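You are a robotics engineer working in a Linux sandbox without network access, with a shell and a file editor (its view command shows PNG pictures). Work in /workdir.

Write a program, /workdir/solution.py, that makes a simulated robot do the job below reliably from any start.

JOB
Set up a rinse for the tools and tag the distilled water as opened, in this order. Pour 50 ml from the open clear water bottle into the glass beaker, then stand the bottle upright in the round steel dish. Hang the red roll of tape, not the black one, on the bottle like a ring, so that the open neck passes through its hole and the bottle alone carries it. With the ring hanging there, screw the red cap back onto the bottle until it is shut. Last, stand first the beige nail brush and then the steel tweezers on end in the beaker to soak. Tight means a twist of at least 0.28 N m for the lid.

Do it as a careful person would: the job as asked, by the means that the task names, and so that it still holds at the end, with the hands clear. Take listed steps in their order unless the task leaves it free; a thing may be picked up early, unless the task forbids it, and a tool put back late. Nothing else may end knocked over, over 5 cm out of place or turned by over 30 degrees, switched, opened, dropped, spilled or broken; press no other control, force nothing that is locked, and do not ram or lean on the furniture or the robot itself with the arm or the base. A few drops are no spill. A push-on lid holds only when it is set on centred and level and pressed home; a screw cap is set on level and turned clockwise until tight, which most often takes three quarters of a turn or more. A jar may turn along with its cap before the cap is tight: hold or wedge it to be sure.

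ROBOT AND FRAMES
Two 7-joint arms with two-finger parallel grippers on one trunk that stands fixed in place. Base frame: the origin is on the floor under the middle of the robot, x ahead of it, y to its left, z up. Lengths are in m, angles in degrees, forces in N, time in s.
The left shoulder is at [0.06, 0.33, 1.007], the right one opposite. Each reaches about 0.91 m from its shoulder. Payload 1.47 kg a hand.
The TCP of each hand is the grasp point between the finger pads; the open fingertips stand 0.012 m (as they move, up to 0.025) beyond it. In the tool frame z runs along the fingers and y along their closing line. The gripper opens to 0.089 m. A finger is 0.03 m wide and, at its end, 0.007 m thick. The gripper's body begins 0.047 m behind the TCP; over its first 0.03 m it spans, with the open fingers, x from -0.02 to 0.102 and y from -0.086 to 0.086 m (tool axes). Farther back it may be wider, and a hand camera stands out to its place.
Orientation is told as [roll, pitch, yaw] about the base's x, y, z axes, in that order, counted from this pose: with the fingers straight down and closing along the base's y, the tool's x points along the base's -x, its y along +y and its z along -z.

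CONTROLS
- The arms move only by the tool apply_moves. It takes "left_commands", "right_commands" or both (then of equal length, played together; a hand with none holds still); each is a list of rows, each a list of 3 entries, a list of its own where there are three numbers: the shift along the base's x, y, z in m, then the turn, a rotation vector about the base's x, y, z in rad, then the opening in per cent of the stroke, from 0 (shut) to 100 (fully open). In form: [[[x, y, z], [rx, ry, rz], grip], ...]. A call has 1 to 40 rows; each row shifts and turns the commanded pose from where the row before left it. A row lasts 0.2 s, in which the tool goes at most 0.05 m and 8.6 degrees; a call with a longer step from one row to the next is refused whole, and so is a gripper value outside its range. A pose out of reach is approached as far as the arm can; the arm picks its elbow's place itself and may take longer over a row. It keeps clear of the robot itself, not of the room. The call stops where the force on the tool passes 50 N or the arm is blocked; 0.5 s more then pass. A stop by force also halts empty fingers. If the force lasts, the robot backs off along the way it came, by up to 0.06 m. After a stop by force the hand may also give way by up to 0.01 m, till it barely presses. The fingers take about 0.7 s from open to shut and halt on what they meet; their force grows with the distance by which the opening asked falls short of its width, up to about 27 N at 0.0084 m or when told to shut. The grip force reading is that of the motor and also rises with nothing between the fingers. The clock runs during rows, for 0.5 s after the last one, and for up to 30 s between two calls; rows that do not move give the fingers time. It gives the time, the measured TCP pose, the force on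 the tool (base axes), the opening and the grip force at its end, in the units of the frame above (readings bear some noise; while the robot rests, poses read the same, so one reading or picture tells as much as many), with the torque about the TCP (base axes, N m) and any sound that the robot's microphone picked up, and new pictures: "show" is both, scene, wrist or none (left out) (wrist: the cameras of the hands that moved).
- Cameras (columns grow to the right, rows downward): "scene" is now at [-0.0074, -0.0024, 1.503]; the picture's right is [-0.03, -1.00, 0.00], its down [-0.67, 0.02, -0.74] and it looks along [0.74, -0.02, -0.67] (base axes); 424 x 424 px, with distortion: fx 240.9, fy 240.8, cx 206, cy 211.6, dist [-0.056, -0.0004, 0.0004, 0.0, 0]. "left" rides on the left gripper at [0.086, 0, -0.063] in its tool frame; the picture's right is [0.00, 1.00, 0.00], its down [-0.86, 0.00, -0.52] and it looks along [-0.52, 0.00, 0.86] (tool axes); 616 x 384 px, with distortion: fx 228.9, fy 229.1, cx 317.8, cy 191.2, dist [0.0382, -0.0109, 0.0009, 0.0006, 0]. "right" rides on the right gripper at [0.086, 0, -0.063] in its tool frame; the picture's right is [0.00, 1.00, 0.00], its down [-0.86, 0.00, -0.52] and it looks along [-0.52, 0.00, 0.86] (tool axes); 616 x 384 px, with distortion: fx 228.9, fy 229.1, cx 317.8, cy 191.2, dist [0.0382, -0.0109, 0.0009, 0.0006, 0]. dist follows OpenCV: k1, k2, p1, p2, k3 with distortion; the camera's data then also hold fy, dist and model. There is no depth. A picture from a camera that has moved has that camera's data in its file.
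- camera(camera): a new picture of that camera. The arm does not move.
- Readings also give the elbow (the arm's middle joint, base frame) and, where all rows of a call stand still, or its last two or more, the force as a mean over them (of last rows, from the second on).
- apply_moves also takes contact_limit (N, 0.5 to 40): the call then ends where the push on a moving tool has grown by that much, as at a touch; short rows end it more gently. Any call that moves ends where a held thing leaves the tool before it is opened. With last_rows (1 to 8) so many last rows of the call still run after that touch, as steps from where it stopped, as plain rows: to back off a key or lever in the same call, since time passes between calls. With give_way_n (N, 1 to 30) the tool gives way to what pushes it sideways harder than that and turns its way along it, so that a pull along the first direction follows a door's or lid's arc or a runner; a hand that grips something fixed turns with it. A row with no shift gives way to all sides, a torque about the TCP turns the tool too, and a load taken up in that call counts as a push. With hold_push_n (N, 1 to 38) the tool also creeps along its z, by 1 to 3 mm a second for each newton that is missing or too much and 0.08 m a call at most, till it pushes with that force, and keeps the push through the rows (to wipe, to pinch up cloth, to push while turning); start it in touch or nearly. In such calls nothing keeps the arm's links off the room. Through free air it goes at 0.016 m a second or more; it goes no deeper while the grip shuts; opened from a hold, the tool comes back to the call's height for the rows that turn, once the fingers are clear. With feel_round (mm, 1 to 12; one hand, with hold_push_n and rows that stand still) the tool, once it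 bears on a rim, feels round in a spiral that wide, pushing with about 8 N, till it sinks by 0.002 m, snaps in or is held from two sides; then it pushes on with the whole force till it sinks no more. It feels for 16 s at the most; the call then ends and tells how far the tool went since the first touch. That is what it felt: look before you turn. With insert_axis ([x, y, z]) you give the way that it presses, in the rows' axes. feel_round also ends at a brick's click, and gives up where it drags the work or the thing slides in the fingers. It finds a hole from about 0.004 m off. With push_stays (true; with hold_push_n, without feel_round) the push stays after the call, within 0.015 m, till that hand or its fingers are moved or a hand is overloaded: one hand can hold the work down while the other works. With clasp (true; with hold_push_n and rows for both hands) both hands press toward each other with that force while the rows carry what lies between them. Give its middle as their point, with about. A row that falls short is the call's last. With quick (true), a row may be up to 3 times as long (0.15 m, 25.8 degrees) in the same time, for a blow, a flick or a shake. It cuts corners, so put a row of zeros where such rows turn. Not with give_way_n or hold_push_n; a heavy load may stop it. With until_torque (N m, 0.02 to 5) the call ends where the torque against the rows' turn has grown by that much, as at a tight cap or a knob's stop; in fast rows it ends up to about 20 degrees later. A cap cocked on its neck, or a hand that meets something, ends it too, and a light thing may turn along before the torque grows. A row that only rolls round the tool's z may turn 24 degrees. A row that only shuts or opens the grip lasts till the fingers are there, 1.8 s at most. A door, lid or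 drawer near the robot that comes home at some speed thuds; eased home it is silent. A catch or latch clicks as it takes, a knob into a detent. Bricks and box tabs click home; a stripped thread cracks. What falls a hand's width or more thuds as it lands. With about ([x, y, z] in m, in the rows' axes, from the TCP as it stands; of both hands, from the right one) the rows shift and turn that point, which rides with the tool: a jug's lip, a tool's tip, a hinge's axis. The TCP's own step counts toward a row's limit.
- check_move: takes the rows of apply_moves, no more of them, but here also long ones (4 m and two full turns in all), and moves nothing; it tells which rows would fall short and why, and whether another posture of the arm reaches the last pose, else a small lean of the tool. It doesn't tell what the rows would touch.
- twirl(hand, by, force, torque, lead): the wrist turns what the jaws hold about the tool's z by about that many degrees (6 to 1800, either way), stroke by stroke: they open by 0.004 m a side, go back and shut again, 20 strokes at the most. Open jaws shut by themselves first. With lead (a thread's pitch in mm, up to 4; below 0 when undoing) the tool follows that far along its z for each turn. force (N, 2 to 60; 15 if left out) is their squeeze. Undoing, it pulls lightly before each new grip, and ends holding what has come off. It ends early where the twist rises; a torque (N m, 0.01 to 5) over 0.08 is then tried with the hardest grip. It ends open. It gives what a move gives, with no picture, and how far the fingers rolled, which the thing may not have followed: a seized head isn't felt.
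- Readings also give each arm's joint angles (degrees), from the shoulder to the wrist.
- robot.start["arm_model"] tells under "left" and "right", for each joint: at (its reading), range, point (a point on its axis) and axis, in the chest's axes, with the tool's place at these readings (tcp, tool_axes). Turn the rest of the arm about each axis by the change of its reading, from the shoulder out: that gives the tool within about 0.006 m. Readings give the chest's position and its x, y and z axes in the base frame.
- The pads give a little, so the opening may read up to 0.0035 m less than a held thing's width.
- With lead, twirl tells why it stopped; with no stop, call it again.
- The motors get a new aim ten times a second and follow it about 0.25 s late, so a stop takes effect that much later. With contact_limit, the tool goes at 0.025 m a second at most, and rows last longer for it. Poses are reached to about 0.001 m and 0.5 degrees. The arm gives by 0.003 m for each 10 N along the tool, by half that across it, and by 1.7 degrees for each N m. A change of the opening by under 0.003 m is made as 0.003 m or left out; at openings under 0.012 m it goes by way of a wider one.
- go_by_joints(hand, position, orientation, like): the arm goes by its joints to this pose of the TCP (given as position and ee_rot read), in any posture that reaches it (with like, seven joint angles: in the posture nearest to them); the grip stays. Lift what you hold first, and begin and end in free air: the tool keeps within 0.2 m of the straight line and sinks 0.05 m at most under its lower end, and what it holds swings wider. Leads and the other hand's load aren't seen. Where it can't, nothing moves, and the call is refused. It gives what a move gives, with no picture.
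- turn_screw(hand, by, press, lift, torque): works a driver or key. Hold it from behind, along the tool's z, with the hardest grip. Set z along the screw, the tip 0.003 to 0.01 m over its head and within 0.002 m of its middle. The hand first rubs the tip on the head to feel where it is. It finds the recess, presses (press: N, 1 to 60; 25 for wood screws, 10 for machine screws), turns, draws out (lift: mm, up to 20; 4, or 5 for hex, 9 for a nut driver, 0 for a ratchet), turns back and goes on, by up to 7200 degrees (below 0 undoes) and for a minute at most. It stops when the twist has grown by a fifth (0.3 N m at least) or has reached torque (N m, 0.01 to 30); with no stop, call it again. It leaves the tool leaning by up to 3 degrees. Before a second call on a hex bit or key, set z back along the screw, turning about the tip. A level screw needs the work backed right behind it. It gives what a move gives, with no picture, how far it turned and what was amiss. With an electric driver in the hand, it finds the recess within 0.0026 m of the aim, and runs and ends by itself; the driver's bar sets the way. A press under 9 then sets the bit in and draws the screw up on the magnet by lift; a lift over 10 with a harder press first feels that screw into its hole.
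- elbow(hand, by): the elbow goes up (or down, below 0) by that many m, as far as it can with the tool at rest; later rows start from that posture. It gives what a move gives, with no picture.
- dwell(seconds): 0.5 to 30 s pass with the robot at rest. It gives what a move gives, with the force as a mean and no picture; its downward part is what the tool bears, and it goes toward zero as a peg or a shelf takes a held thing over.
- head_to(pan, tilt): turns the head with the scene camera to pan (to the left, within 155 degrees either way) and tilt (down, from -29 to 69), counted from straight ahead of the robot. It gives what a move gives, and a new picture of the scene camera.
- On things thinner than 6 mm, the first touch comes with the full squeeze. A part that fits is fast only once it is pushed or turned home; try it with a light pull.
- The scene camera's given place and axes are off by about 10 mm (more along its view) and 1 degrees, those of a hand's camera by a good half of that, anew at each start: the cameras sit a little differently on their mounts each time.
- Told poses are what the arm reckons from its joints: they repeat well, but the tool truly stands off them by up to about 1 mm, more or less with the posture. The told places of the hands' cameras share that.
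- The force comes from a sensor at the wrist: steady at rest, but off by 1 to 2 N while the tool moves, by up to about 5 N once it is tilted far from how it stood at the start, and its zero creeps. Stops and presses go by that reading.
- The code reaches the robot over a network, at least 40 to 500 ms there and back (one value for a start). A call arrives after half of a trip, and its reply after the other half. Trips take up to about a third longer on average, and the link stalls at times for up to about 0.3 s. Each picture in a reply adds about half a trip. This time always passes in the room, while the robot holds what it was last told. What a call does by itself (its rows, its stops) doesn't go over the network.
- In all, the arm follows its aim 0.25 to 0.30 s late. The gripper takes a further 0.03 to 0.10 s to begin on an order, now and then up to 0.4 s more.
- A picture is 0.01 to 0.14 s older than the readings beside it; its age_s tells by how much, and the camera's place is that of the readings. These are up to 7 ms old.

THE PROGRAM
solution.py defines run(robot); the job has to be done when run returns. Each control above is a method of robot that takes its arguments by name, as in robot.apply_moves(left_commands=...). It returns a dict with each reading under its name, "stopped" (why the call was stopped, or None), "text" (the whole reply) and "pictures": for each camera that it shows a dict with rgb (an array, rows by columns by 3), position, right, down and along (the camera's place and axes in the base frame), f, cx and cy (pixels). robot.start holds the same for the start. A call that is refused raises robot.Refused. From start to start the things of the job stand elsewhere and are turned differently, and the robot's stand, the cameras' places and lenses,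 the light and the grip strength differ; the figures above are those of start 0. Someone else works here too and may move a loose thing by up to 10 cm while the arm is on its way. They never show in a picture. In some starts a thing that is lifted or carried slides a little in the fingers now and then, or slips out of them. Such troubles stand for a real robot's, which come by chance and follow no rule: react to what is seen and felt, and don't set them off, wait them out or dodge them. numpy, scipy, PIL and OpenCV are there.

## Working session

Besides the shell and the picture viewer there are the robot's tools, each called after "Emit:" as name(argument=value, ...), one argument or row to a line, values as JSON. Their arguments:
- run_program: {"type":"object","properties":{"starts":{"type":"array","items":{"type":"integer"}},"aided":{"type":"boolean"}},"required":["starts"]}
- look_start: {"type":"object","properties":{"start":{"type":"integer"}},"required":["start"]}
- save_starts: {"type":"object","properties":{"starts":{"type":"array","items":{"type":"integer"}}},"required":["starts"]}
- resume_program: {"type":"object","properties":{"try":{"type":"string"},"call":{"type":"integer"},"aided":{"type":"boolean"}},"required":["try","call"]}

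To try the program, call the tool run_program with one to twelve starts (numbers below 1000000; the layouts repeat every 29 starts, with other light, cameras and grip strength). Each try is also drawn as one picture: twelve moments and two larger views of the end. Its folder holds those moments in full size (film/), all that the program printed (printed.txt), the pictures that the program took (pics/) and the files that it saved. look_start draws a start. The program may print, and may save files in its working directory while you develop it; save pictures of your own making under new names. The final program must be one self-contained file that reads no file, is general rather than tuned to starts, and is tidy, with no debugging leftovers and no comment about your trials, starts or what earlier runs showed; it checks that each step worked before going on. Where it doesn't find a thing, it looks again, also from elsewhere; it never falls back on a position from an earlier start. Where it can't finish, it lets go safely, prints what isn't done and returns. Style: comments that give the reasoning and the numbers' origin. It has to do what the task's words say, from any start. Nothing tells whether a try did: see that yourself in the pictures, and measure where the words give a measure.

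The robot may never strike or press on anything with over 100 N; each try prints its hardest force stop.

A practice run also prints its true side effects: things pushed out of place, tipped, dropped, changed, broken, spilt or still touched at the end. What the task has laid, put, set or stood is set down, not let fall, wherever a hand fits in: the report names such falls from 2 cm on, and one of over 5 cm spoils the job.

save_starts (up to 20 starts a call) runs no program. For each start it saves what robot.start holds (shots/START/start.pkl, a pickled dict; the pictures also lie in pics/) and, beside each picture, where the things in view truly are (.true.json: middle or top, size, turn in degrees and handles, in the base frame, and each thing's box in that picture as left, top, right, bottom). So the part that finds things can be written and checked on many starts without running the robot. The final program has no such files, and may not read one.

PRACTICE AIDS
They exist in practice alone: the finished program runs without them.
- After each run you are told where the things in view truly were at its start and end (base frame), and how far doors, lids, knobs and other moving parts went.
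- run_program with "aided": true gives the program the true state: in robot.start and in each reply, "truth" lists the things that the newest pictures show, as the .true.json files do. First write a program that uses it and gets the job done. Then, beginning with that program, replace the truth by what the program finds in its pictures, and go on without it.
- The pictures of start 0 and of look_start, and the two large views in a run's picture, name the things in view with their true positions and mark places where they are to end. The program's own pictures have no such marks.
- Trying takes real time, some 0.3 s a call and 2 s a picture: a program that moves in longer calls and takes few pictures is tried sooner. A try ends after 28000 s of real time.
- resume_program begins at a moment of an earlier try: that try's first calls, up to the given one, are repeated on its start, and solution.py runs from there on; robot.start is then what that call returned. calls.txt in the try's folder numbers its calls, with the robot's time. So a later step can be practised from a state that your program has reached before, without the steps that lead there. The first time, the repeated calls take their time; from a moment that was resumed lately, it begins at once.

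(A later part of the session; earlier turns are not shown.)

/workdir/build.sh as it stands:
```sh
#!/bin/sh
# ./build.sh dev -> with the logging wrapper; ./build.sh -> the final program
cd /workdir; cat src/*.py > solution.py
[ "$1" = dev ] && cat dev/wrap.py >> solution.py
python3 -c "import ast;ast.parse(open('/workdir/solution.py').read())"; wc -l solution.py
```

```bash
cd /workdir; ./build.sh dev; cat dev/wrap.py; cat dev/lg.sh; cat src/a_base.py
```

```text
2072 solution.py


# ---- dev wrapper (not part of the final program)
import pickle as _pickle, sys as _sys, traceback as _tb, time as _time
_core_run, _core_fit, _core_candidates, _core_print = run, fit, candidates, print
_NAMES = {'distilled water bottle': 'bottle', 'beaker': 'beaker', 'parts dish': 'dish', 'insulating tape': 'red tape', 'lid': 'cap', 'nail brush': 'nail brush', 'tweezers': 'tweezers'}
_MID = {'bottle': 0.1215, 'beaker': 0.095, 'dish': 0.02, 'red tape': 0.0095, 'cap': 0.011, 'nail brush': 0.017, 'tweezers': 0.0045}
_LOG = None
def _log(*a): _core_print(*a, file=_LOG, flush=True)
def _mm(v): return '(' + ','.join(f'{1000 * x:.1f}' for x in v) + ')'
def _who():
    f, names = _sys._getframe(2), []
    while f:
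        n = f.f_code.co_name
        if n in ('run', '_core_run'): break
        if n not in ('call', 'command', 'play', '<listcomp>', '<genexpr>'): names.append(n)
        f = f.f_back
    return '/'.join(names[::-1])
class _Recorder:
    def __init__(s, robot):
        s.robot, s.start, s.Refused, s.n, s.calls, s.truth = robot, robot.start, robot.Refused, 0, [], {}
        s.black = None; s.keep('start', {}, robot.start)
    def keep(s, name, args, r):
        r = dict(r)
        if r.get('pictures'): r['pictures'] = {c: {k: v for k, v in p.items() if k != 'rgb'} for c, p in r['pictures'].items()}
        s.calls.append((name, args, r))
        T = r.get('truth') or []
        for t in (T['things'] if isinstance(T, dict) else T):
            n = _NAMES.get(t['name'])
            if n and r.get('pictures'):
                c = np.array(t.get('centre', t.get('top')))
                if n == 'beaker': c[2] += 0.091
                if n == 'dish': c[2] += 0.006
                if n == 'red tape':
                    if s.black is None and t.get('yaw') == -90.0: s.black = c
                    if s.black is not None and np.linalg.norm(c - s.black) < 0.004: continue
                old = s.truth.get(n)
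                if old is not None and np.linalg.norm(c - old[0]) > 0.0015 and name != 'start': _log(f'      TRUE {n} {_mm(old[0])} -> {_mm(c)} yaw {t.get("yaw")} tilt {t.get("tilt")}')
                s.truth[n] = (c, t.get('yaw'), t.get('tilt'), s.n)
    def __getattr__(s, name):
        def call(**args):
            s.n += 1
            try: r = getattr(s.robot, name)(**args)
            except s.Refused as e:
                s.calls.append((name, args, e.__class__.__name__ + str(e))); _log(s.n, _who(), name, 'REFUSED', e); raise
            h = args.get('hand') or ('left' if 'left_commands' in args else 'right'); info = ''
            if name == 'camera': info = args['camera']
            elif name == 'check_move': info = ' '.join(str(v) for k, v in r.items() if 'short' in k)[:300]
            elif name == 'dwell':
                z = from_angles(r['right_ee_rot'])[:, 2]
                info = f"{(np.array(r['right_torque']) + np.cross(LEVER * z, r['right_ft_force'])) @ np.cross(UP, z) / LEVER:.2f} {-r['right_mean force'][2]:.2f}"
            else:
                R = from_angles(r[h + '_ee_rot'])
                info = f"{h[0]} {_mm(r[h + '_position'])} x^{np.degrees(np.arccos(np.clip(R[2, 0], -1, 1))):.1f} w{r[h + '_gripper_width'] * 1000:.1f} F{r[h + '_ft_force']} q{[round(a) for a in r[h + '_joint angles']]}".replace(', ', ',')
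                if name == 'twirl': info += f" rolled {r.get('fingers rolled')} strokes {r.get('strokes')}"
            _log(s.n, f"{r.get('t', 0):.1f}", _who(), info, *(['STOP', r['stopped'][:140]] if r.get('stopped') else []), *[l for l in r.get('text', '').split('\n') if 'heard' in l])
            s.keep(name, args, r)
            return r
        return call
def run(robot):
    global _LOG, fit, candidates, print
    _LOG = open('log.txt', 'w'); rec = _Recorder(robot)
    def fit(kind, views, guess, *a, **k):
        place, support = _core_fit(kind, views, guess, *a, **k)
        mid = apply(place, _MID[kind.name] * UP); t = rec.truth.get(kind.name)
        _log(f'      fit {kind.name} {support:.2f} at {_mm(mid)} lean {lean(place):.1f} d{_mm(place[:3, 3] - guess[:3, 3])}' + (f' err {_mm(mid - t[0])}' + '?' * (t[3] != rec.n) if t else ''))
        return place, support
    def candidates(kind, *a, **k):
        c = _core_candidates(kind, *a, **k); _log(f'      cand {kind.name}', [round(float(s), 2) for s, _ in c]); return c
    def print(*a): _core_print(*a); _log('>>>', *a)
    try: _core_run(rec)
    except Exception: _tb.print_exc(); _log(_tb.format_exc())
    _pickle.dump(rec.calls, open('calls.pkl', 'wb'))
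#!/bin/sh
# lg.sh run from to : log lines of calls from..to, short
awk -v a=$2 -v b=$3 '/^[0-9]+ /{n=$1} n>=a && n<=b' /workdir/runs/$1/log.txt | grep -v 'can_reach $' | sed 's/ q\[.*\]//; s/the force on the tool changed by as much as was asked.*/touch/; s/[a-z_]*\/\([a-z_]*\/[a-z_]*\) /\1 /' | cut -c1-${W:-170}
"""Pour 50 ml, stand the bottle in the dish, ring it with tape, cap it, and soak two tools.

The right hand pours, holds the bottle and moves the tools; the left hand brings the tape and
the cap. Everything is found with the two hand cameras, which are first calibrated against the
bench and the fingers. Lengths are in m, forces in N, and a pose is a 4 x 4 matrix.
"""
import copy
import warnings
from dataclasses import dataclass
from functools import cached_property

import cv2
import numpy as np
from scipy.sparse import coo_matrix
from scipy.sparse.csgraph import connected_components
from scipy.spatial.transform import Rotation

# Sizes of the bench and of the things on it, as measured. Heights count from a thing's foot.
BENCH = 0.75
BOTTLE_R, BOTTLE_H, SHOULDER_H, NECK_H = 0.038, 0.243, 0.16, 0.218
MOUTH_R = 0.014
COLLAR_R, COLLAR_LOW, COLLAR_TOP = 0.017, 0.2185, 0.222    # the red band under the thread
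LABEL_R, LABEL_TOP = 0.0377, 0.14                           # its top stripe is teal
BEAKER_R, BEAKER_H, BEAKER_WALL, BEAKER_FLOOR = 0.0355, 0.095, 0.002, 0.004
DISH_R, DISH_H, DISH_FLOOR, DISH_FLOOR_R = 0.0755, 0.042, 0.014, 0.047
TAPE_R, TAPE_CORE_R, TAPE_HOLE_R, TAPE_H = 0.031, 0.0203, 0.0175, 0.019
CAP_R, CAP_H = 0.0175, 0.022
BRUSH = np.array([0.095, 0.036, 0.034])
TWEEZERS = np.array([0.120, 0.011, 0.009])

X, Y, UP = np.eye(3)
HANDS = ('left', 'right')
STROKE = 0.089
FINGERS_DOWN = np.diag([-1.0, 1.0, -1.0])                   # where roll, pitch and yaw are zero


class Trouble(Exception):
    """A step did not work; the message says how."""


class NoWay(Trouble):
    """No move was found that keeps clear of everything, so nothing has been touched."""


class Refusal(Trouble):
    """The robot refused a call, so nothing has moved."""


# ------------------------------------------------------------------------------------ geometry

def unit(v):
    v = np.asarray(v, float)
    return v / np.linalg.norm(v, axis=-1, keepdims=True)


def heading(degrees):
    return np.array([np.cos(np.radians(degrees)), np.sin(np.radians(degrees)), 0.0])


def bearing(v):
    return np.degrees(np.arctan2(v[1], v[0]))


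def pose(position=(0, 0, 0), axes=np.eye(3)):
    result = np.eye(4)
    result[:3, :3], result[:3, 3] = axes, position
    return result


def turn(axis, degrees):
    return Rotation.from_rotvec(np.radians(degrees) * np.asarray(axis, float)).as_matrix()


def nudge(six):
    """The pose made of a shift and a rotation vector."""
    return pose(six[:3], Rotation.from_rotvec(six[3:6]).as_matrix())


def axes_from(z, x):
    """Axes with this z, and with their x as near to the given one as can be."""
    z = unit(z)
    x = unit(x - z * (x @ z))
    return np.column_stack([x, np.cross(z, x), z])


def from_angles(angles):
    return Rotation.from_euler('xyz', angles, degrees=True).as_matrix() @ FINGERS_DOWN


def to_angles(axes):
    with warnings.catch_warnings():
        warnings.simplefilter('ignore')      # a level tool is in gimbal lock, which does no harm
        return Rotation.from_matrix(axes @ FINGERS_DOWN).as_euler('xyz', degrees=True)


def shifted(frame, shift):
    return pose(frame[:3, 3] + shift, frame[:3, :3])


def backed(tool, distance, up=0.0):
    return shifted(tool, up * UP - distance * tool[:3, 2])


def at_height(frame, z):
    return shifted(frame, (z - frame[2, 3]) * UP)


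def apply(frame, points):
    return points @ frame[:3, :3].T + frame[:3, 3]


def inverse(frame):
    return np.linalg.inv(frame)


def difference(a, b):
    """The shift and the rotation vector, in base axes, that lead from pose a to pose b."""
    return b[:3, 3] - a[:3, 3], Rotation.from_matrix(b[:3, :3] @ a[:3, :3].T).as_rotvec()


def apart(a, b):
    """The level distance between two poses."""
    return np.linalg.norm(a[:2, 3] - b[:2, 3])


def lean(frame):
    """The angle in degrees between a frame's z and the vertical."""
    return np.degrees(np.arccos(np.clip(frame[2, 2], -1, 1)))


def circle(radius, z=0.0, count=36):
    a = np.linspace(0, 2 * np.pi, count, endpoint=False)
    return np.c_[radius * np.cos(a), radius * np.sin(a), np.full(count, z)]


def tip_reach(width):
    """How far the fingertips stand beyond the TCP; they swing on an arc (felt on the bench)."""
    return np.interp(width, [0.008, 0.0326, 0.062, STROKE], [0.025, 0.0244, 0.0205, 0.012])
```

Emit:
run_program(
  starts=[203,204,205,206],
  aided=true,
)

```text
start 203: the program ran to its end; ended at 296 s after 189 calls; force stops 0; side effects: none; picture: runs/012_start203/film.png
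truly, at the start (base frame, m): distilled water bottle middle [0.656, 0.072, 0.871], turned 106.0 degrees; lab beaker middle [0.59, -0.234, 0.797], turned 161.0 degrees; parts dish top [0.665, 0.22, 0.764], turned -90.0 degrees; insulating tape middle [0.529, 0.31, 0.759], turned -80.0 degrees; nail brush middle [0.573, -0.352, 0.767], turned -148.0 degrees; beaker top [0.588, -0.233, 0.754], turned 161.0 degrees; tweezers middle [0.646, -0.481, 0.754], turned 177.0 degrees
truly, at the end (base frame, m): distilled water bottle middle [0.668, 0.22, 0.885], turned 104.0 degrees; lab beaker middle [0.59, -0.234, 0.797], turned 161.0 degrees; parts dish top [0.665, 0.22, 0.764], turned -90.0 degrees; insulating tape middle [0.668, 0.22, 0.975], turned 14.0 degrees; nail brush middle [0.595, -0.227, 0.801], turned 39.0 degrees; tweezers middle [0.574, -0.236, 0.807], turned -63.0 degrees; lid middle [0.668, 0.22, 1.0], turned 129.0 degrees; insulating tape middle [0.625, 0.46, 0.759], turned -90.0 degrees; soldering iron middle [0.823, 0.422, 0.788], turned -90.0 degrees; steel parts dish middle [0.665, 0.22, 0.771], turned -90.0 degrees; rechargeable battery middle [0.791, -0.484, 0.757], turned -76.0 degrees; rechargeable battery middle [0.798, -0.406, 0.757], turned -81.0 degrees; rechargeable battery middle [0.812, -0.445, 0.757], turned -98.0 degrees; iron stand middle [0.822, 0.417, 0.773], turned -90.0 degrees; rechargeable battery middle [0.806, -0.523, 0.757], turned -101.0 degrees; second charger bay spring middle [0.846, -0.356, 0.784], slid to -0.0 (shut 0.0, open 0.004)
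truly, parts that move: soldering station switch turns from 0 (shut) to 44 (open) degrees: -0 at the start, -0 to -0 on the way, -0 at the end; copy socket jaw slides from 0 (shut) to 5 (open) mm: 0 at the start, 0 to 0 on the way, 0 at the end; tester dial turns from 0 (shut) to 180 (open) degrees: 0 at the start, 0 to 0 on the way, 0 at the end; tester bay spring slides from 0 (shut) to 4 (open) mm: -0 at the start, -0 to -0 on the way, -0 at the end; check button slides from 0 (shut) to 3 (open) mm: -0 at the start, -0 to -0 on the way, -0 at the end; copy socket lever turns from 0 (shut) to 80 (open) degrees: 0 at the start, 0 to 0 on the way, 0 at the end; eraser timer dial turns from 0 (shut) to 270 (open) degrees: 0 at the start, 0 to 0 on the way, 0 at the end; write button slides from 0 (shut) to 3 (open) mm: -0 at the start, -0 to -0 on the way, -0 at the end
poured 49 ml
done

start 204: the program ran to its end; ended at 645 s after 366 calls; force stops 0; side effects: none; picture: runs/012_start204/film.png
truly, at the start (base frame, m): distilled water bottle middle [0.538, -0.078, 0.871], turned -71.0 degrees; lab beaker middle [0.544, -0.197, 0.797], turned -173.0 degrees; parts dish top [0.665, 0.22, 0.764], turned -90.0 degrees; insulating tape middle [0.716, 0.356, 0.759], turned 99.0 degrees; nail brush middle [0.57, -0.399, 0.767], turned -165.0 degrees; tweezers middle [0.656, -0.294, 0.754], turned -27.0 degrees
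truly, at the end (base frame, m): distilled water bottle middle [0.657, 0.211, 0.885], turned -45.0 degrees; lab beaker middle [0.544, -0.197, 0.797], turned -173.0 degrees; parts dish top [0.665, 0.22, 0.764], turned -90.0 degrees; insulating tape middle [0.655, 0.212, 0.975], turned -17.0 degrees; nail brush middle [0.545, -0.189, 0.801], turned -114.0 degrees; tweezers middle [0.535, -0.221, 0.814], turned 60.0 degrees; lid middle [0.657, 0.211, 1.0], turned 51.0 degrees; insulating tape middle [0.625, 0.46, 0.759], turned -90.0 degrees; soldering iron middle [0.823, 0.422, 0.788], turned -90.0 degrees; rechargeable battery middle [0.791, -0.484, 0.757], turned -76.0 degrees; steel parts dish middle [0.665, 0.22, 0.771], turned -90.0 degrees; rechargeable battery middle [0.798, -0.406, 0.757], turned -81.0 degrees; rechargeable battery middle [0.812, -0.445, 0.757], turned -98.0 degrees; rechargeable battery middle [0.806, -0.523, 0.757], turned -101.0 degrees; iron stand middle [0.822, 0.417, 0.773], turned -90.0 degrees; second charger bay spring middle [0.846, -0.356, 0.784], slid to -0.0 (shut 0.0, open 0.004)
truly, parts that move: soldering station switch turns from 0 (shut) to 44 (open) degrees: -0 at the start, -0 to -0 on the way, -0 at the end; copy socket jaw slides from 0 (shut) to 5 (open) mm: 0 at the start, 0 to 0 on the way, 0 at the end; tester dial turns from 0 (shut) to 180 (open) degrees: 0 at the start, 0 to 0 on the way, 0 at the end; tester bay spring slides from 0 (shut) to 4 (open) mm: -0 at the start, -0 to -0 on the way, -0 at the end; copy socket lever turns from 0 (shut) to 80 (open) degrees: 0 at the start, 0 to 0 on the way, 0 at the end; write button slides from 0 (shut) to 3 (open) mm: -0 at the start, -0 to -0 on the way, -0 at the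 end; check button slides from 0 (shut) to 3 (open) mm: -0 at the start, -0 to -0 on the way, -0 at the end; eraser timer dial turns from 0 (shut) to 270 (open) degrees: 0 at the start, 0 to 0 on the way, 0 at the end
pour 50 ml into the beaker: the beaker is not where it was
pour 50 ml into the beaker: the beaker is not where it was
pour 50 ml into the beaker: the beaker is not where it was
pour 50 ml into the beaker: the beaker is not where it was
pour 50 ml into the beaker: the beaker is not where it was
pour 50 ml into the beaker: the beaker is not where it was
poured 50 ml
stand the nail brush in the beaker: the nail brush slipped out of the fingers
done

start 205: the program ran to its end; ended at 316 s after 188 calls; force stops 0; side effects: none; picture: runs/012_start205/film.png
truly, at the start (base frame, m): distilled water bottle middle [0.648, 0.023, 0.871], turned 77.0 degrees; lab beaker middle [0.64, -0.09, 0.797], turned -81.0 degrees; parts dish top [0.594, 0.232, 0.764], turned 90.0 degrees; insulating tape middle [0.68, 0.439, 0.759], turned 116.0 degrees; nail brush middle [0.525, -0.067, 0.767], turned -10.0 degrees; beaker top [0.64, -0.092, 0.754], turned -81.0 degrees; tweezers middle [0.536, -0.34, 0.754], turned 126.0 degrees; lid middle [0.52, 0.12, 0.761], turned -90.0 degrees
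truly, at the end (base frame, m): distilled water bottle middle [0.595, 0.233, 0.885], turned 107.0 degrees; lab beaker middle [0.639, -0.09, 0.797], turned -80.0 degrees; parts dish top [0.594, 0.232, 0.764], turned 90.0 degrees; insulating tape middle [0.595, 0.233, 0.975], turned 137.0 degrees; nail brush middle [0.64, -0.087, 0.801], turned -95.0 degrees; beaker top [0.639, -0.092, 0.754], turned -80.0 degrees; lid middle [0.595, 0.233, 1.0], turned 112.0 degrees; insulating tape middle [0.575, 0.46, 0.759], turned -90.0 degrees; soldering iron middle [0.773, 0.422, 0.788], turned -90.0 degrees; rechargeable battery middle [0.741, -0.484, 0.757], turned -76.0 degrees; rechargeable battery middle [0.748, -0.406, 0.757], turned -81.0 degrees; steel parts dish middle [0.594, 0.232, 0.771], turned 90.0 degrees; rechargeable battery middle [0.762, -0.445, 0.757], turned -98.0 degrees; iron stand middle [0.772, 0.417, 0.773], turned -90.0 degrees; second charger bay spring middle [0.796, -0.356, 0.784], slid to -0.0 (shut 0.0, open 0.004); rechargeable battery middle [0.756, -0.523, 0.757], turned -101.0 degrees
truly, parts that move: soldering station switch turns from 0 (shut) to 44 (open) degrees: -0 at the start, -0 to -0 on the way, -0 at the end; copy socket jaw slides from 0 (shut) to 5 (open) mm: 0 at the start, 0 to 0 on the way, 0 at the end; tester dial turns from 0 (shut) to 180 (open) degrees: 0 at the start, 0 to 0 on the way, 0 at the end; first charger bay spring slides from 0 (shut) to 4 (open) mm: -0 at the start, -0 to -0 on the way, -0 at the end; tester bay spring slides from 0 (shut) to 4 (open) mm: -0 at the start, -0 to -0 on the way, -0 at the end; check button slides from 0 (shut) to 3 (open) mm: -0 at the start, -0 to -0 on the way, -0 at the end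; eraser timer dial turns from 0 (shut) to 270 (open) degrees: 0 at the start, 0 to 0 on the way, 0 at the end; copy socket lever turns from 0 (shut) to 80 (open) degrees: 0 at the start, 0 to 0 on the way, 0 at the end
poured 54 ml
done

start 206: the program ran to its end; ended at 320 s after 215 calls; force stops 0; side effects: none; picture: runs/012_start206/film.png
truly, at the start (base frame, m): distilled water bottle middle [0.567, -0.057, 0.871], turned 170.0 degrees; lab beaker middle [0.731, -0.374, 0.797], turned 38.0 degrees; parts dish top [0.665, 0.17, 0.764], turned -90.0 degrees; insulating tape middle [0.558, 0.295, 0.759], turned -77.0 degrees; nail brush middle [0.688, -0.509, 0.767], turned 111.0 degrees; beaker top [0.732, -0.373, 0.754], turned 38.0 degrees; tweezers middle [0.543, -0.176, 0.754], turned 47.0 degrees; lid middle [0.57, 0.07, 0.761], turned -90.0 degrees
truly, at the end (base frame, m): distilled water bottle middle [0.665, 0.17, 0.885], turned 165.0 degrees; lab beaker middle [0.731, -0.374, 0.797], turned 38.0 degrees; parts dish top [0.665, 0.17, 0.764], turned -90.0 degrees; insulating tape middle [0.666, 0.169, 0.976], turned 0.0 degrees; nail brush middle [0.736, -0.37, 0.801], turned 39.0 degrees; beaker top [0.732, -0.373, 0.754], turned 38.0 degrees; tweezers middle [0.543, -0.176, 0.754], turned 47.0 degrees; lid middle [0.665, 0.17, 1.0], turned 129.0 degrees; insulating tape middle [0.625, 0.41, 0.759], turned -90.0 degrees; soldering iron middle [0.823, 0.372, 0.788], turned -90.0 degrees; rechargeable battery middle [0.798, -0.456, 0.757], turned -81.0 degrees; rechargeable battery middle [0.791, -0.534, 0.757], turned -76.0 degrees; second charger bay spring middle [0.846, -0.406, 0.784], slid to -0.0 (shut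 0.0, open 0.004); rechargeable battery middle [0.812, -0.495, 0.757], turned -98.0 degrees; first charger bay spring middle [0.846, -0.364, 0.784], slid to -0.0 (shut 0.0, open 0.004); iron stand middle [0.822, 0.367, 0.773], turned -90.0 degrees
truly, parts that move: soldering station switch turns from 0 (shut) to 44 (open) degrees: -0 at the start, -0 to -0 on the way, -0 at the end; copy socket jaw slides from 0 (shut) to 5 (open) mm: 0 at the start, 0 to 0 on the way, 0 at the end; tester bay spring slides from 0 (shut) to 4 (open) mm: -0 at the start, -0 to -0 on the way, -0 at the end; second charger bay spring slides from 0 (shut) to 4 (open) mm: -0 at the start, -0 to -0 on the way, -0 at the end; tester dial turns from 0 (shut) to 180 (open) degrees: 0 at the start, 0 to 0 on the way, 0 at the end; copy socket lever turns from 0 (shut) to 80 (open) degrees: 0 at the start, 0 to 0 on the way, 0 at the end; contact cleaner bottle trigger turns from 0 (shut) to 20 (open) degrees: -0 at the start, -0 to -0 on the way, -0 at the end; write button slides from 0 (shut) to 3 (open) mm: -0 at the start, -0 to -0 on the way, -0 at the end
poured 50 ml
stand the nail brush in the beaker: the nail brush has moved
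stand the nail brush in the beaker: the nail brush has moved
stand the tweezers in the beaker: the tweezers is not where it was
stand the tweezers in the beaker: the tweezers is not where it was
stand the tweezers in the beaker: the tweezers is not where it was
stand the tweezers in the beaker: the tweezers is not where it was
stand the tweezers in the beaker: the tweezers is not where it was
stand the tweezers in the beaker: the tweezers is not where it was
stand the tweezers in the beaker: the tweezers is not where it was
not done: stand the tweezers in the beaker
```

```bash
cd /workdir; cat src/c_find.py
```

```text
# ------------------------------------------------------------------------------ finding things
# A thing is found in two steps. Its cues are correlated with a map of the bench, made from all
# views at the cue's height; then its outlines are fitted to the edges in each picture.

def ramp(value, low, high):
    return np.clip((value - low) / (high - low), 0, 1)


# Against the bench's colour, red things have a redness near 0.5, the label's stripe -0.5 and the
# brush 0.13. Steel has a yellowness near -0.1, the brush 0.12 and the floor over 0.2.
def red(view):
    return ramp(view.redness, 0.2, 0.35)


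def thin_red(view):
    return cv2.dilate(ramp(view.redness, 0.1, 0.22), np.ones((3, 3)))


def thin_teal(view):
    return cv2.dilate(ramp(-view.redness, 0.11, 0.2), np.ones((3, 3)))


def steel(view):
    return ramp(-view.yellowness, 0.03, 0.07) * ramp(-abs(view.redness), -0.16, -0.11)


def beige(view):
    return (ramp(view.redness, 0.05, 0.09) * ramp(-view.redness, -0.28, -0.21)
            * ramp(view.yellowness, 0.02, 0.06) * ramp(view.redness - view.yellowness, -0.1, -0.05))


def streak(view):
    return ramp(view.thin_dark, 0.05, 0.25)


def bare(view):
    tint = np.maximum(abs(view.redness), abs(view.yellowness))
    return ramp(-tint, -0.06, -0.035) * ramp(view.grey, 0.35, 0.5) * (1 - streak(view))


def ring(inner, outer):
    return lambda u, v: (np.hypot(u, v) >= inner) & (np.hypot(u, v) <= outer)


def slab(length, width, aside=0.0):
    return lambda u, v: (abs(u) <= length / 2) & (abs(v - aside) <= width / 2)


def border(length, width, thickness):
    return lambda u, v: (slab(length + 2 * thickness, width + 2 * thickness)(u, v)
                         & ~slab(length, width)(u, v))


def cylinder(radius, low, top):
    return np.vstack([circle(radius, low), circle(radius, top)])


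def rounded(length, width, radius, z):
    arc = circle(radius, z, 20) @ turn(UP, 9)
    return arc + np.sign(arc) * [length / 2 - radius, width / 2 - radius, 0]


@dataclass(eq=False)
class Outline:
    """The silhouette of a convex body, as an edge or as a line in one of a View's images."""
    body: np.ndarray
    image: str
    contrast: float          # the least that counts; below 0 where the image rises outward
    search: callable = edge_offsets
    tolerance: float = 0.0012
    hidden_by: np.ndarray = None    # another convex body; the part that it overlaps is left out


@dataclass(eq=False)
class Kind:
    name: str
    least: tuple             # the cue score and the outline support that it must reach
    cues: list               # (feature, height, a region that has it, a region that has not)
    outlines: list
    columns: list            # what it fills when it stands: (place along its x, radius, height)
    spheres: list = ()       # what it fills when it is carried
    long: bool = False       # whether it has a heading, along its x
    leftmost: float = 1.0    # the y beyond which the hand that needs it could not take it

    @property
    def radius(self):
        return max(abs(x) + radius for x, radius, _ in self.columns)


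def red_body(radius, low, top, **more):
    return Outline(cylinder(radius, low, top), 'red_level', 0.05, **more)


# The red outlines show up to 1 mm inside the true size, as the sides shade off toward them.
BOTTLE = Kind(
    'bottle', (0.17, 0.5),
    [(thin_red, COLLAR_TOP - 0.001, ring(0.014, 0.018), ring(0.026, 0.032)),
     (thin_teal, LABEL_TOP - 0.002, ring(0.035, 0.040), ring(0.054, 0.060))],
    [red_body(COLLAR_R, COLLAR_LOW, COLLAR_TOP, hidden_by=cylinder(0.0155, COLLAR_TOP + 0.002, BOTTLE_H)),
     # The label's top edge has its teal inside on the far half, and outside on the near half.
     *(Outline(circle(LABEL_R, LABEL_TOP, 60), 'red_level', side * 0.02,
               hidden_by=cylinder(LABEL_R, LABEL_TOP + side * 0.005, LABEL_TOP + side * 0.03))
       for side in (-1, 1))],
    [(0, BOTTLE_R, 0.18), (0, TAPE_R, 0.225), (0, CAP_R, BOTTLE_H + 0.006)],
    [[0, 0, h, BOTTLE_R] for h in (0.04, 0.07, 0.1, 0.13, SHOULDER_H)]
    + [[0, 0, 0.195, 0.023], [0, 0, 0.226, 0.018]] + [[*p, 0.01] for p in circle(0.029, 0.01, 8)])
BEAKER = Kind(
    'beaker', (0.25, 0.65),
    [(streak, BEAKER_H, ring(0.033, 0.036), ring(0.026, 0.030)),
     (streak, BEAKER_H, ring(0.033, 0.036), ring(0.040, 0.044))],
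    [Outline(circle(0.0351, BEAKER_H), 'grey', 0.15, line_offsets, tolerance=0.002)],
    [(0, BEAKER_R + 0.003, BEAKER_H)])
DISH = Kind(
    'dish', (0.3, 0.55),
    [(steel, DISH_H - 0.01, ring(0, 0.064), ring(0.082, 0.095))],
    [Outline(circle(DISH_R, DISH_H, 60), 'warm_level', -0.03)],
    [(0, DISH_R, DISH_H)])
TAPE = Kind(
    'red tape', (0.2, 0.55),
    [(red, TAPE_H, ring(0.023, 0.029), ring(0, 0.015)),
     (red, TAPE_H, ring(0.023, 0.029), ring(0.046, 0.052))],
    [red_body(0.0306, 0.0005, TAPE_H), Outline(circle(TAPE_CORE_R, TAPE_H), 'red_level', -0.05)],
    [(0, TAPE_R, TAPE_H)],
    [[*p, 0.011] for p in circle(0.022, TAPE_H / 2, 8)])
CAP = Kind(
    'cap', (0.35, 0.55),
    [(red, CAP_H, ring(0, 0.015), ring(0.023, 0.029))],
    [Outline(np.vstack([circle(0.017), circle(0.0161, 0.0208), circle(0.0151, CAP_H)]), 'red_level', 0.05)],
    [(0, CAP_R, CAP_H)],
    [[0, 0, CAP_H / 2, 0.019]])
NAIL_BRUSH = Kind(
    'nail brush', (0.22, 0.65),
    [(beige, BRUSH[2] - 0.004, slab(0.088, 0.030), border(0.105, 0.048, 0.008))],
    [Outline(np.vstack([rounded(0.0942, 0.0354, 0.0126, z) for z in (0.017, 0.031)]
                       + [rounded(0.09, 0.0312, 0.0105, BRUSH[2])]), 'red_level', 0.02)],
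    [(x, 0.02, BRUSH[2]) for x in (-0.03, -0.01, 0.01, 0.03)],
    [[x, 0, BRUSH[2] / 2, 0.021] for x in (-0.03, -0.01, 0.01, 0.03)], long=True)
STEEL_TWEEZERS = Kind(                                       # their x points to the tips
    'tweezers', (0.4, 0.68),
    [(streak, 0.004, slab(0.1, 0.007), border(0.14, 0.02, 0.006)),
     (bare, 0.004, slab(0.1, 0.008, 0.015), slab(0.1, 0.005)),
     (bare, 0.004, slab(0.1, 0.008, -0.015), slab(0.1, 0.005))],
    [],
    [(x, 0.008, TWEEZERS[2]) for x in np.linspace(-0.055, 0.055, 8)],
    [[x, 0, TWEEZERS[2] / 2, 0.007] for x in np.linspace(-0.054, 0.054, 7)], long=True, leftmost=0.25)
KINDS = (BOTTLE, BEAKER, DISH, TAPE, CAP, NAIL_BRUSH, STEEL_TWEEZERS)

CELL = 0.002
REACH = np.array([[0.36, -0.76], [0.88, 0.76]])              # the area in which the hands can work


def bench_map(views, feature, height, area):
    """A feature on a level plane, averaged over the views, and where it was seen at all."""
    columns, rows = np.ceil((area[1] - area[0]) / CELL).astype(int)
    cells = np.array([[CELL, 0, area[0, 0]], [0, CELL, area[0, 1]], [0, 0, height], [0, 0, 1]])
    grid = np.stack([*np.meshgrid(np.arange(columns), np.arange(rows)),
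                     np.ones((rows, columns))], -1).astype(np.float32)
    total, weights = np.zeros((2, rows, columns), np.float32)
    for view in views:
        warp = view.lens @ inverse(view.camera)[:3] @ cells
        value, clear = (cv2.warpPerspective(image, warp, (columns, rows),
                                            flags=cv2.INTER_LINEAR | cv2.WARP_INVERSE_MAP)
                        for image in (feature(view), view.clear))
        depth = grid @ warp[2].astype(np.float32)
        weight = clear * (depth > 0.02) / np.maximum(depth, 0.1) ** 2     # near views are sharper
        total += value * weight
        weights += weight
    return total / (weights + 1e-6), (weights > 0.5).astype(np.float32)


def candidates(kind, views, area, floor=BENCH, count=3):
    """The poses within the area at which the kind's cues fit best, with their scores."""
    area = np.minimum(area, [1, kind.leftmost]) + [[-0.1], [0.1]]
    maps = {cue[:2]: None for cue in kind.cues}
    for feature, height in maps:
        value, seen = bench_map(views, feature, floor + height, area)
        maps[feature, height] = value / np.maximum(cv2.blur(seen, (15, 15)), 0.6)
    x, y = np.meshgrid(*[np.arange(-48, 49) * CELL] * 2)
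    headings, scores = np.arange(0, 180, 6) if kind.long else [0], []
    for angle in headings:
        c, s, _ = heading(angle)
        score = 1.0
        for feature, height, *regions in kind.cues:
            has, lacks = (region(c * x + s * y, c * y - s * x) for region in regions)
            kernel = (has / has.sum() - lacks / lacks.sum()).astype(np.float32)
            rim = min(np.argmax(kernel.any(0)), np.argmax(kernel.any(1)),
                      np.argmax(kernel.any(0)[::-1]), np.argmax(kernel.any(1)[::-1]))
            contrast = cv2.filter2D(maps[feature, height], -1, kernel[rim:97 - rim, rim:97 - rim])
            score = score * np.maximum(contrast[50:-50, 50:-50], 0)
        scores.append(score)
    best, which = np.max(scores, 0) ** (1 / len(kind.cues)), np.argmax(scores, 0)
    found = []
    for _ in range(count):
        row, column = np.unravel_index(np.argmax(best), best.shape)
        place = area[0] + 0.1 + CELL * np.array([column, row])
        found.append((best[row, column], pose([*place, floor], turn(UP, headings[which[row, column]]))))
        cv2.circle(best, (int(column), int(row)), 20, -1, -1)
    return found


def silhouette(view, body):
    """Points along the outline that a convex body shows, their pixels and outward normals."""
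    # The outline is taken in a camera turned toward the body, as part of it may be out of view.
    eye = view.camera[:3, 3]
    local = (body - eye) @ axes_from(body.mean(0) - eye, view.camera[:3, 0])
    flat = view.lens[0, 0] * local[:, :2] / np.maximum(local[:, 2:], 0.005)
    a = cv2.convexHull(flat.astype(np.float32), returnPoints=False)[:, 0]
    b = np.roll(a, -1)
    lengths = np.linalg.norm(flat[b] - flat[a], axis=1)
    ends = np.cumsum(lengths)
    marks = np.linspace(0, ends[-1], int(np.clip(ends[-1] / 3, 24, 100)), endpoint=False)
    side = np.searchsorted(ends, marks, 'right')
    edges = body[b[side]] - body[a[side]]
    points = body[b[side]] - ((ends[side] - marks) / lengths[side])[:, None] * edges
    pixels = view.project(points)
    return points, pixels, unit(view.project(points + 0.01 * edges) - pixels)[:, ::-1] * [1, -1]


def sight(view, outline, place, slack):
    """Look for an outline in a picture, up to `slack` from where it should be.

    Returns its visible points, the pixels found for them, their normals times the trust in each,
    and three amounts of outline: that found in its place, that visible, and all of it.
    """
    points, pixels, normals = silhouette(view, apply(place, outline.body))
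    depth = apply(inverse(view.camera), points)[:, 2]
    visible = (depth > 0.02) & (np.min([sample(view.clear, pixels + d * normals)[:, 0]
                                        for d in (-2, 2)], 0) > 0.99)
    if outline.hidden_by is not None:
        hull = cv2.convexHull(view.project(apply(place, outline.hidden_by)).astype(np.float32))
        visible &= [cv2.pointPolygonTest(hull, tuple(p), False) < 0 for p in pixels]
    if not visible.any():
        return None
    whole, points, pixels, normals = len(points), points[visible], pixels[visible], normals[visible]
    scale = view.lens[0, 0] / depth[visible]                             # px to the metre
    reach = round(np.clip(max(slack, 0.002) * scale.mean(), 2.5, 25) * 2) / 2
    image = np.sign(outline.contrast, dtype=np.float32) * getattr(view, outline.image)
    offsets, strength = outline.search(image, pixels, normals, reach, scale)
    found = strength > abs(outline.contrast)
    trust = found / np.sqrt(1 + (offsets / (0.35 * reach)) ** 2)
    hits = found & (abs(offsets) < np.maximum(1.5, outline.tolerance * scale))
    return (points, pixels + offsets[:, None] * normals, normals * trust[:, None],
            scale.mean() * np.array([hits.sum(), len(hits), whole]))


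def fit(kind, views, guess, spread, about=None, slack=0.006):
    """Fit a thing's outlines to the pictures, starting up to `slack` off.

    `spread` is how far the pose may differ from the guess (shifts, then turns in rad) in the
    frame `about`. Returns the pose and the share of the visible outline that was found on it.
    """
    about = guess if about is None else about
    x = np.zeros(6)

    def changed(x):
        return about @ nudge(x) @ inverse(about) @ guess

    for share in (1, 0.6, 0.3, 0.15, 0):
        now = changed(x)
        sightings = [(view, *seen) for view in views for outline in kind.outlines
                     for seen in [sight(view, outline, now, slack * share)] if seen]
        if not sightings:
            return guess, 0.0
        x = gauss_newton(lambda x: np.concatenate(
            [((view.project(apply(changed(x) @ inverse(now), points)) - target) * normals).sum(1)
             for view, points, target, normals, _ in sightings]), x, np.maximum(spread, 1e-6))
    hits, shown, whole = np.array([seen[-1] for seen in sightings]).T
    return changed(x), hits.sum() / max(shown.sum(), 0.3 * whole.max())  # a glimpse counts less


def match_tweezers(views, guess):
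    """Place the tweezers by their shade, as their thin shiny arms have no outline to rely on.

    They show as a dark spindle that begins abruptly at the closed end, and widens and fades
    toward the tips. Returns the pose and a support: the tweezers correlate with that spindle by
    0.95 or more, other thin dark things by 0.92 at the most.
    """
    u, v = np.meshgrid(np.arange(-100, 101), np.arange(-40, 41))         # mm along and across
    points = apply(guess, np.stack([u, v, np.full(u.shape, 4)], -1) / 1000)
    total, weights = np.zeros((2, *u.shape), np.float32)
    for view in views:
        pixels = view.project(points)
        shade = cv2.GaussianBlur(sample(view.shade, pixels), (0, 0), 1)
        around = cv2.morphologyEx(shade, cv2.MORPH_CLOSE, np.ones((25, 1)))
        weight = (cv2.erode(sample(view.clear, pixels), np.ones((5, 5)))
                  / np.linalg.norm(view.camera[:3, 3] - guess[:3, 3]) ** 4)
        total += weight * np.clip((around - shade) / (abs(around) + 0.05), 0, 0.7)
        weights += weight
    u, v, found = u[20:-20, 25:-25], v[20:-20, 25:-25], []
    for angle in (flip + a for flip in (0, 180) for a in range(-10, 11)):
        c, s, _ = heading(angle)
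        along, across = c * u + s * v, c * v - s * u
        spindle = (np.interp(along, [-65, -56, -28, 0, 28, 56, 64], [0, 0.26, 0.43, 0.44, 0.33, 0.11, 0])
                   * np.exp(-0.5 * (across / (5.1 + along / 43)) ** 2)).astype(np.float32)
        likeness = cv2.matchTemplate(total / (weights + 1e-6), spindle, cv2.TM_CCOEFF_NORMED)
        _, best, _, (column, row) = cv2.minMaxLoc(likeness)
        found.append((best, angle, (column - 25) / 1000, (row - 20) / 1000))
    best, angle, x, y = max(found)
    return guess @ pose([x, y, 0], turn(UP, angle)), ramp(best, 0.8, 1)


def refine(kind, views, guess):
    """Fit a thing that rests on a level surface, at the height of the guess."""
    if kind is STEEL_TWEEZERS:
        return match_tweezers(views, guess)
    return fit(kind, views, guess, np.array([0.01, 0.01, 0, 0, 0, 0.1 * kind.long]))


def find(kind, views, area, floor=BENCH):
    """Where the thing stands, or None: both its cues and its outlines have to be there."""
    best, best_merit = None, 0.0
    for score, guess in candidates(kind, views, area, floor):
        if score > kind.least[0]:
            place, support = refine(kind, views, guess)
            if support > kind.least[1] and score * support > best_merit:
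                best, best_merit = place, score * support
    return best


def track(kind, views, before):
    """Where a thing is that was last seen at `before`, or None."""
    place, support = refine(kind, views, before)
    if support >= kind.least[1]:
        return place
    # Someone may move a thing by up to 10 cm. If it is nowhere else, a poor view of it will do.
    elsewhere = find(kind, views, before[:2, 3] + [[-0.13], [0.13]], before[2, 3])
    return place if elsewhere is None and support >= 0.7 * kind.least[1] else elsewhere


def bench_area(views):
    """The corners of the bench's front part, where there is bare wood and so room for things."""
    wood = bench_map(views, bare, BENCH, REACH)[0] > 0.5
    front = np.argmax(wood.mean(0) > 0.3)
    rows = np.nonzero(wood[:, front + 10:front + 100].mean(1) > 0.3)[0]
    low = REACH[0] + CELL * np.array([front, rows[0]])
    return np.array([low, [min(low[0] + 0.36, REACH[1, 0]), REACH[0, 1] + CELL * rows[-1]]])
```

```bash
cd /workdir; W=150 dev/lg.sh 012_start204 14 45; echo; grep -n '>>>' runs/012_start20[46]/log.txt
```

```text
14 31.9 persist/pour/reach_for/touch r (539.9,-78.2,890.3) x^0.3 w88.8 F[0.3,-0.9,-0.8]
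15 33.1 persist/pour/weight/weigh 0.10 0.85
16 34.2 persist/pour/weight/weigh 0.06 0.87
17 35.4 persist/pour/weight/weigh 0.16 0.88
18 36.5 persist/pour/weight/weigh 0.10 0.88
19 38.3 persist/pour/take_bottle/seize/move r (539.5,-78.2,890.3) x^0.4 w71.2 F[0.0,-1.0,-0.7]
20 40.2 persist/pour/take_bottle/back_out/move r (539.4,-78.9,1009.7) x^0.2 w71.2 F[0.2,-0.9,-3.6]
21 0.0 persist/pour/lift/look right
      TRUE bottle (538.0,-78.0,871.0) -> (540.0,-79.0,992.0) yaw -71.0 tilt 1
      fit bottle 0.88 at (541.6,-78.9,991.9) lean 0.3 d(2.9,0.1,1.0) err (1.6,0.1,-0.1)
      fit bottle 0.88 at (541.6,-79.0,991.9) lean 0.4 d(2.8,-0.1,1.0) err (1.6,0.0,-0.1)
22 41.7 persist/pour/weight/weigh 2.39 3.44
23 42.8 persist/pour/weight/weigh 2.35 3.45
24 44.0 persist/pour/weight/weigh 2.35 3.48
25 45.1 persist/pour/weight/weigh 2.39 3.46
27 47.7 persist/go/move r (537.2,-279.5,1011.5) x^0.3 w71.2 F[0.8,-1.0,-3.3]
28 51.4 pour/move r (451.1,-263.8,948.7) x^70.3 w71.2 F[0.8,-1.3,-3.4]
29 0.0 pour/look right
      TRUE bottle (540.0,-79.0,992.0) -> (434.0,-261.0,943.0) yaw -71.0 tilt 70
      fit bottle 0.85 at (433.2,-259.8,941.0) lean 70.1 d(-2.2,-0.3,-0.1) err (-0.8,1.2,-2.0)
      fit bottle 0.87 at (432.9,-259.1,941.1) lean 70.1 d(-3.4,-4.9,0.1) err (-1.1,1.9,-1.9)
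      fit beaker 0.92 at (541.1,-196.6,845.0) lean 0.0 d(-0.8,1.2,-0.0) err (-0.9,0.4,-0.0)
30 55.8 pour/move r (435.2,-179.3,882.1) x^88.7 w71.2 F[1.0,-1.3,-3.3]
31 0.0 pour/look right
      TRUE bottle (434.0,-261.0,943.0) -> (417.0,-176.0,882.0) yaw -97.0 tilt 89
      fit bottle 0.89 at (415.3,-173.3,881.1) lean 88.5 d(-0.5,1.9,0.6) err (-1.7,2.7,-0.9)
      fit bottle 0.87 at (415.6,-172.7,880.9) lean 88.5 d(-0.1,3.4,0.4) err (-1.4,3.3,-1.1)
      fit beaker 0.43 at (540.3,-198.0,845.0) lean 0.0 d(-0.8,-1.4,0.0) err (-1.7,-1.0,-0.0)?
      cand beaker [0.1, 0.07, 0.05]
>>> pour 50 ml into the beaker: the beaker is not where it was
32 62.4 persist/back_out/move r (536.2,-279.7,1011.0) x^0.9 w71.2 F[0.7,-1.0,-3.2]
34 65.0 persist/pour/where/go/move r (559.7,-439.6,1100.6) x^0.6 w71.2 F[-0.1,-0.7,-3.3]
36 69.6 persist/pour/where/go/move l (534.2,-184.5,995.5) x^65.1 w88.8 F[-0.1,0.5,0.0]
37 0.0 persist/pour/watch/look left
      TRUE bottle (417.0,-176.0,882.0) -> (560.0,-440.0,1082.0) yaw -71.0 tilt 1
      cand beaker [0.71, 0.27, 0.21]
      fit beaker 0.61 at (542.7,-197.4,845.0) lean 0.0 d(0.7,0.6,-0.0) err (0.7,-0.4,-0.0)
      fit beaker 0.54 at (747.1,77.9,845.0) lean 0.0 d(1.1,-0.1,0.0) err (205.1,274.9,0.0)
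39 75.5 persist/pour/where/go/move l (525.1,-155.1,952.1) x^103.9 w88.8 F[0.2,0.1,0.0]
40 0.0 persist/pour/watch/look left
      cand beaker [0.65, 0.25, 0.22]
      fit beaker 0.76 at (541.9,-197.0,845.0) lean 0.0 d(-0.1,1.0,-0.0) err (-0.1,0.0,-0.0)?
42 80.2 persist/pour/go/move l (560.6,440.3,1099.2) x^90.0 w88.8 F[0.2,-0.1,-0.2]
44 82.9 persist/go/move r (538.2,-279.9,1014.2) x^0.5 w71.2 F[0.9,-1.1,-3.3]
45 86.6 pour/move r (453.6,-266.2,949.1) x^70.0 w71.2 F[0.9,-1.4,-3.0]

runs/012_start204/log.txt:74:>>> pour 50 ml into the beaker: the beaker is not where it was
runs/012_start204/log.txt:107:>>> pour 50 ml into the beaker: the beaker is not where it was
runs/012_start204/log.txt:140:>>> pour 50 ml into the beaker: the beaker is not where it was
runs/012_start204/log.txt:210:>>> pour 50 ml into the beaker: the beaker is not where it was
runs/012_start204/log.txt:242:>>> pour 50 ml into the beaker: the beaker is not where it was
runs/012_start204/log.txt:274:>>> pour 50 ml into the beaker: the beaker is not where it was
runs/012_start204/log.txt:388:>>> poured 50 ml
runs/012_start204/log.txt:537:>>> stand the nail brush in the beaker: the nail brush slipped out of the fingers
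runs/012_start204/log.txt:648:>>> done
runs/012_start206/log.txt:116:>>> poured 50 ml
runs/012_start206/log.txt:254:>>> stand the nail brush in the beaker: the nail brush has moved
runs/012_start206/log.txt:261:>>> stand the nail brush in the beaker: the nail brush has moved
runs/012_start206/log.txt:308:>>> stand the tweezers in the beaker: the tweezers is not where it was
runs/012_start206/log.txt:318:>>> stand the tweezers in the beaker: the tweezers is not where it was
runs/012_start206/log.txt:328:>>> stand the tweezers in the beaker: the tweezers is not where it was
runs/012_start206/log.txt:338:>>> stand the tweezers in the beaker: the tweezers is not where it was
runs/012_start206/log.txt:348:>>> stand the tweezers in the beaker: the tweezers is not where it was
runs/012_start206/log.txt:358:>>> stand the tweezers in the beaker: the tweezers is not where it was
runs/012_start206/log.txt:368:>>> stand the tweezers in the beaker: the tweezers is not where it was
runs/012_start206/log.txt:372:>>> not done: stand the tweezers in the beaker
```

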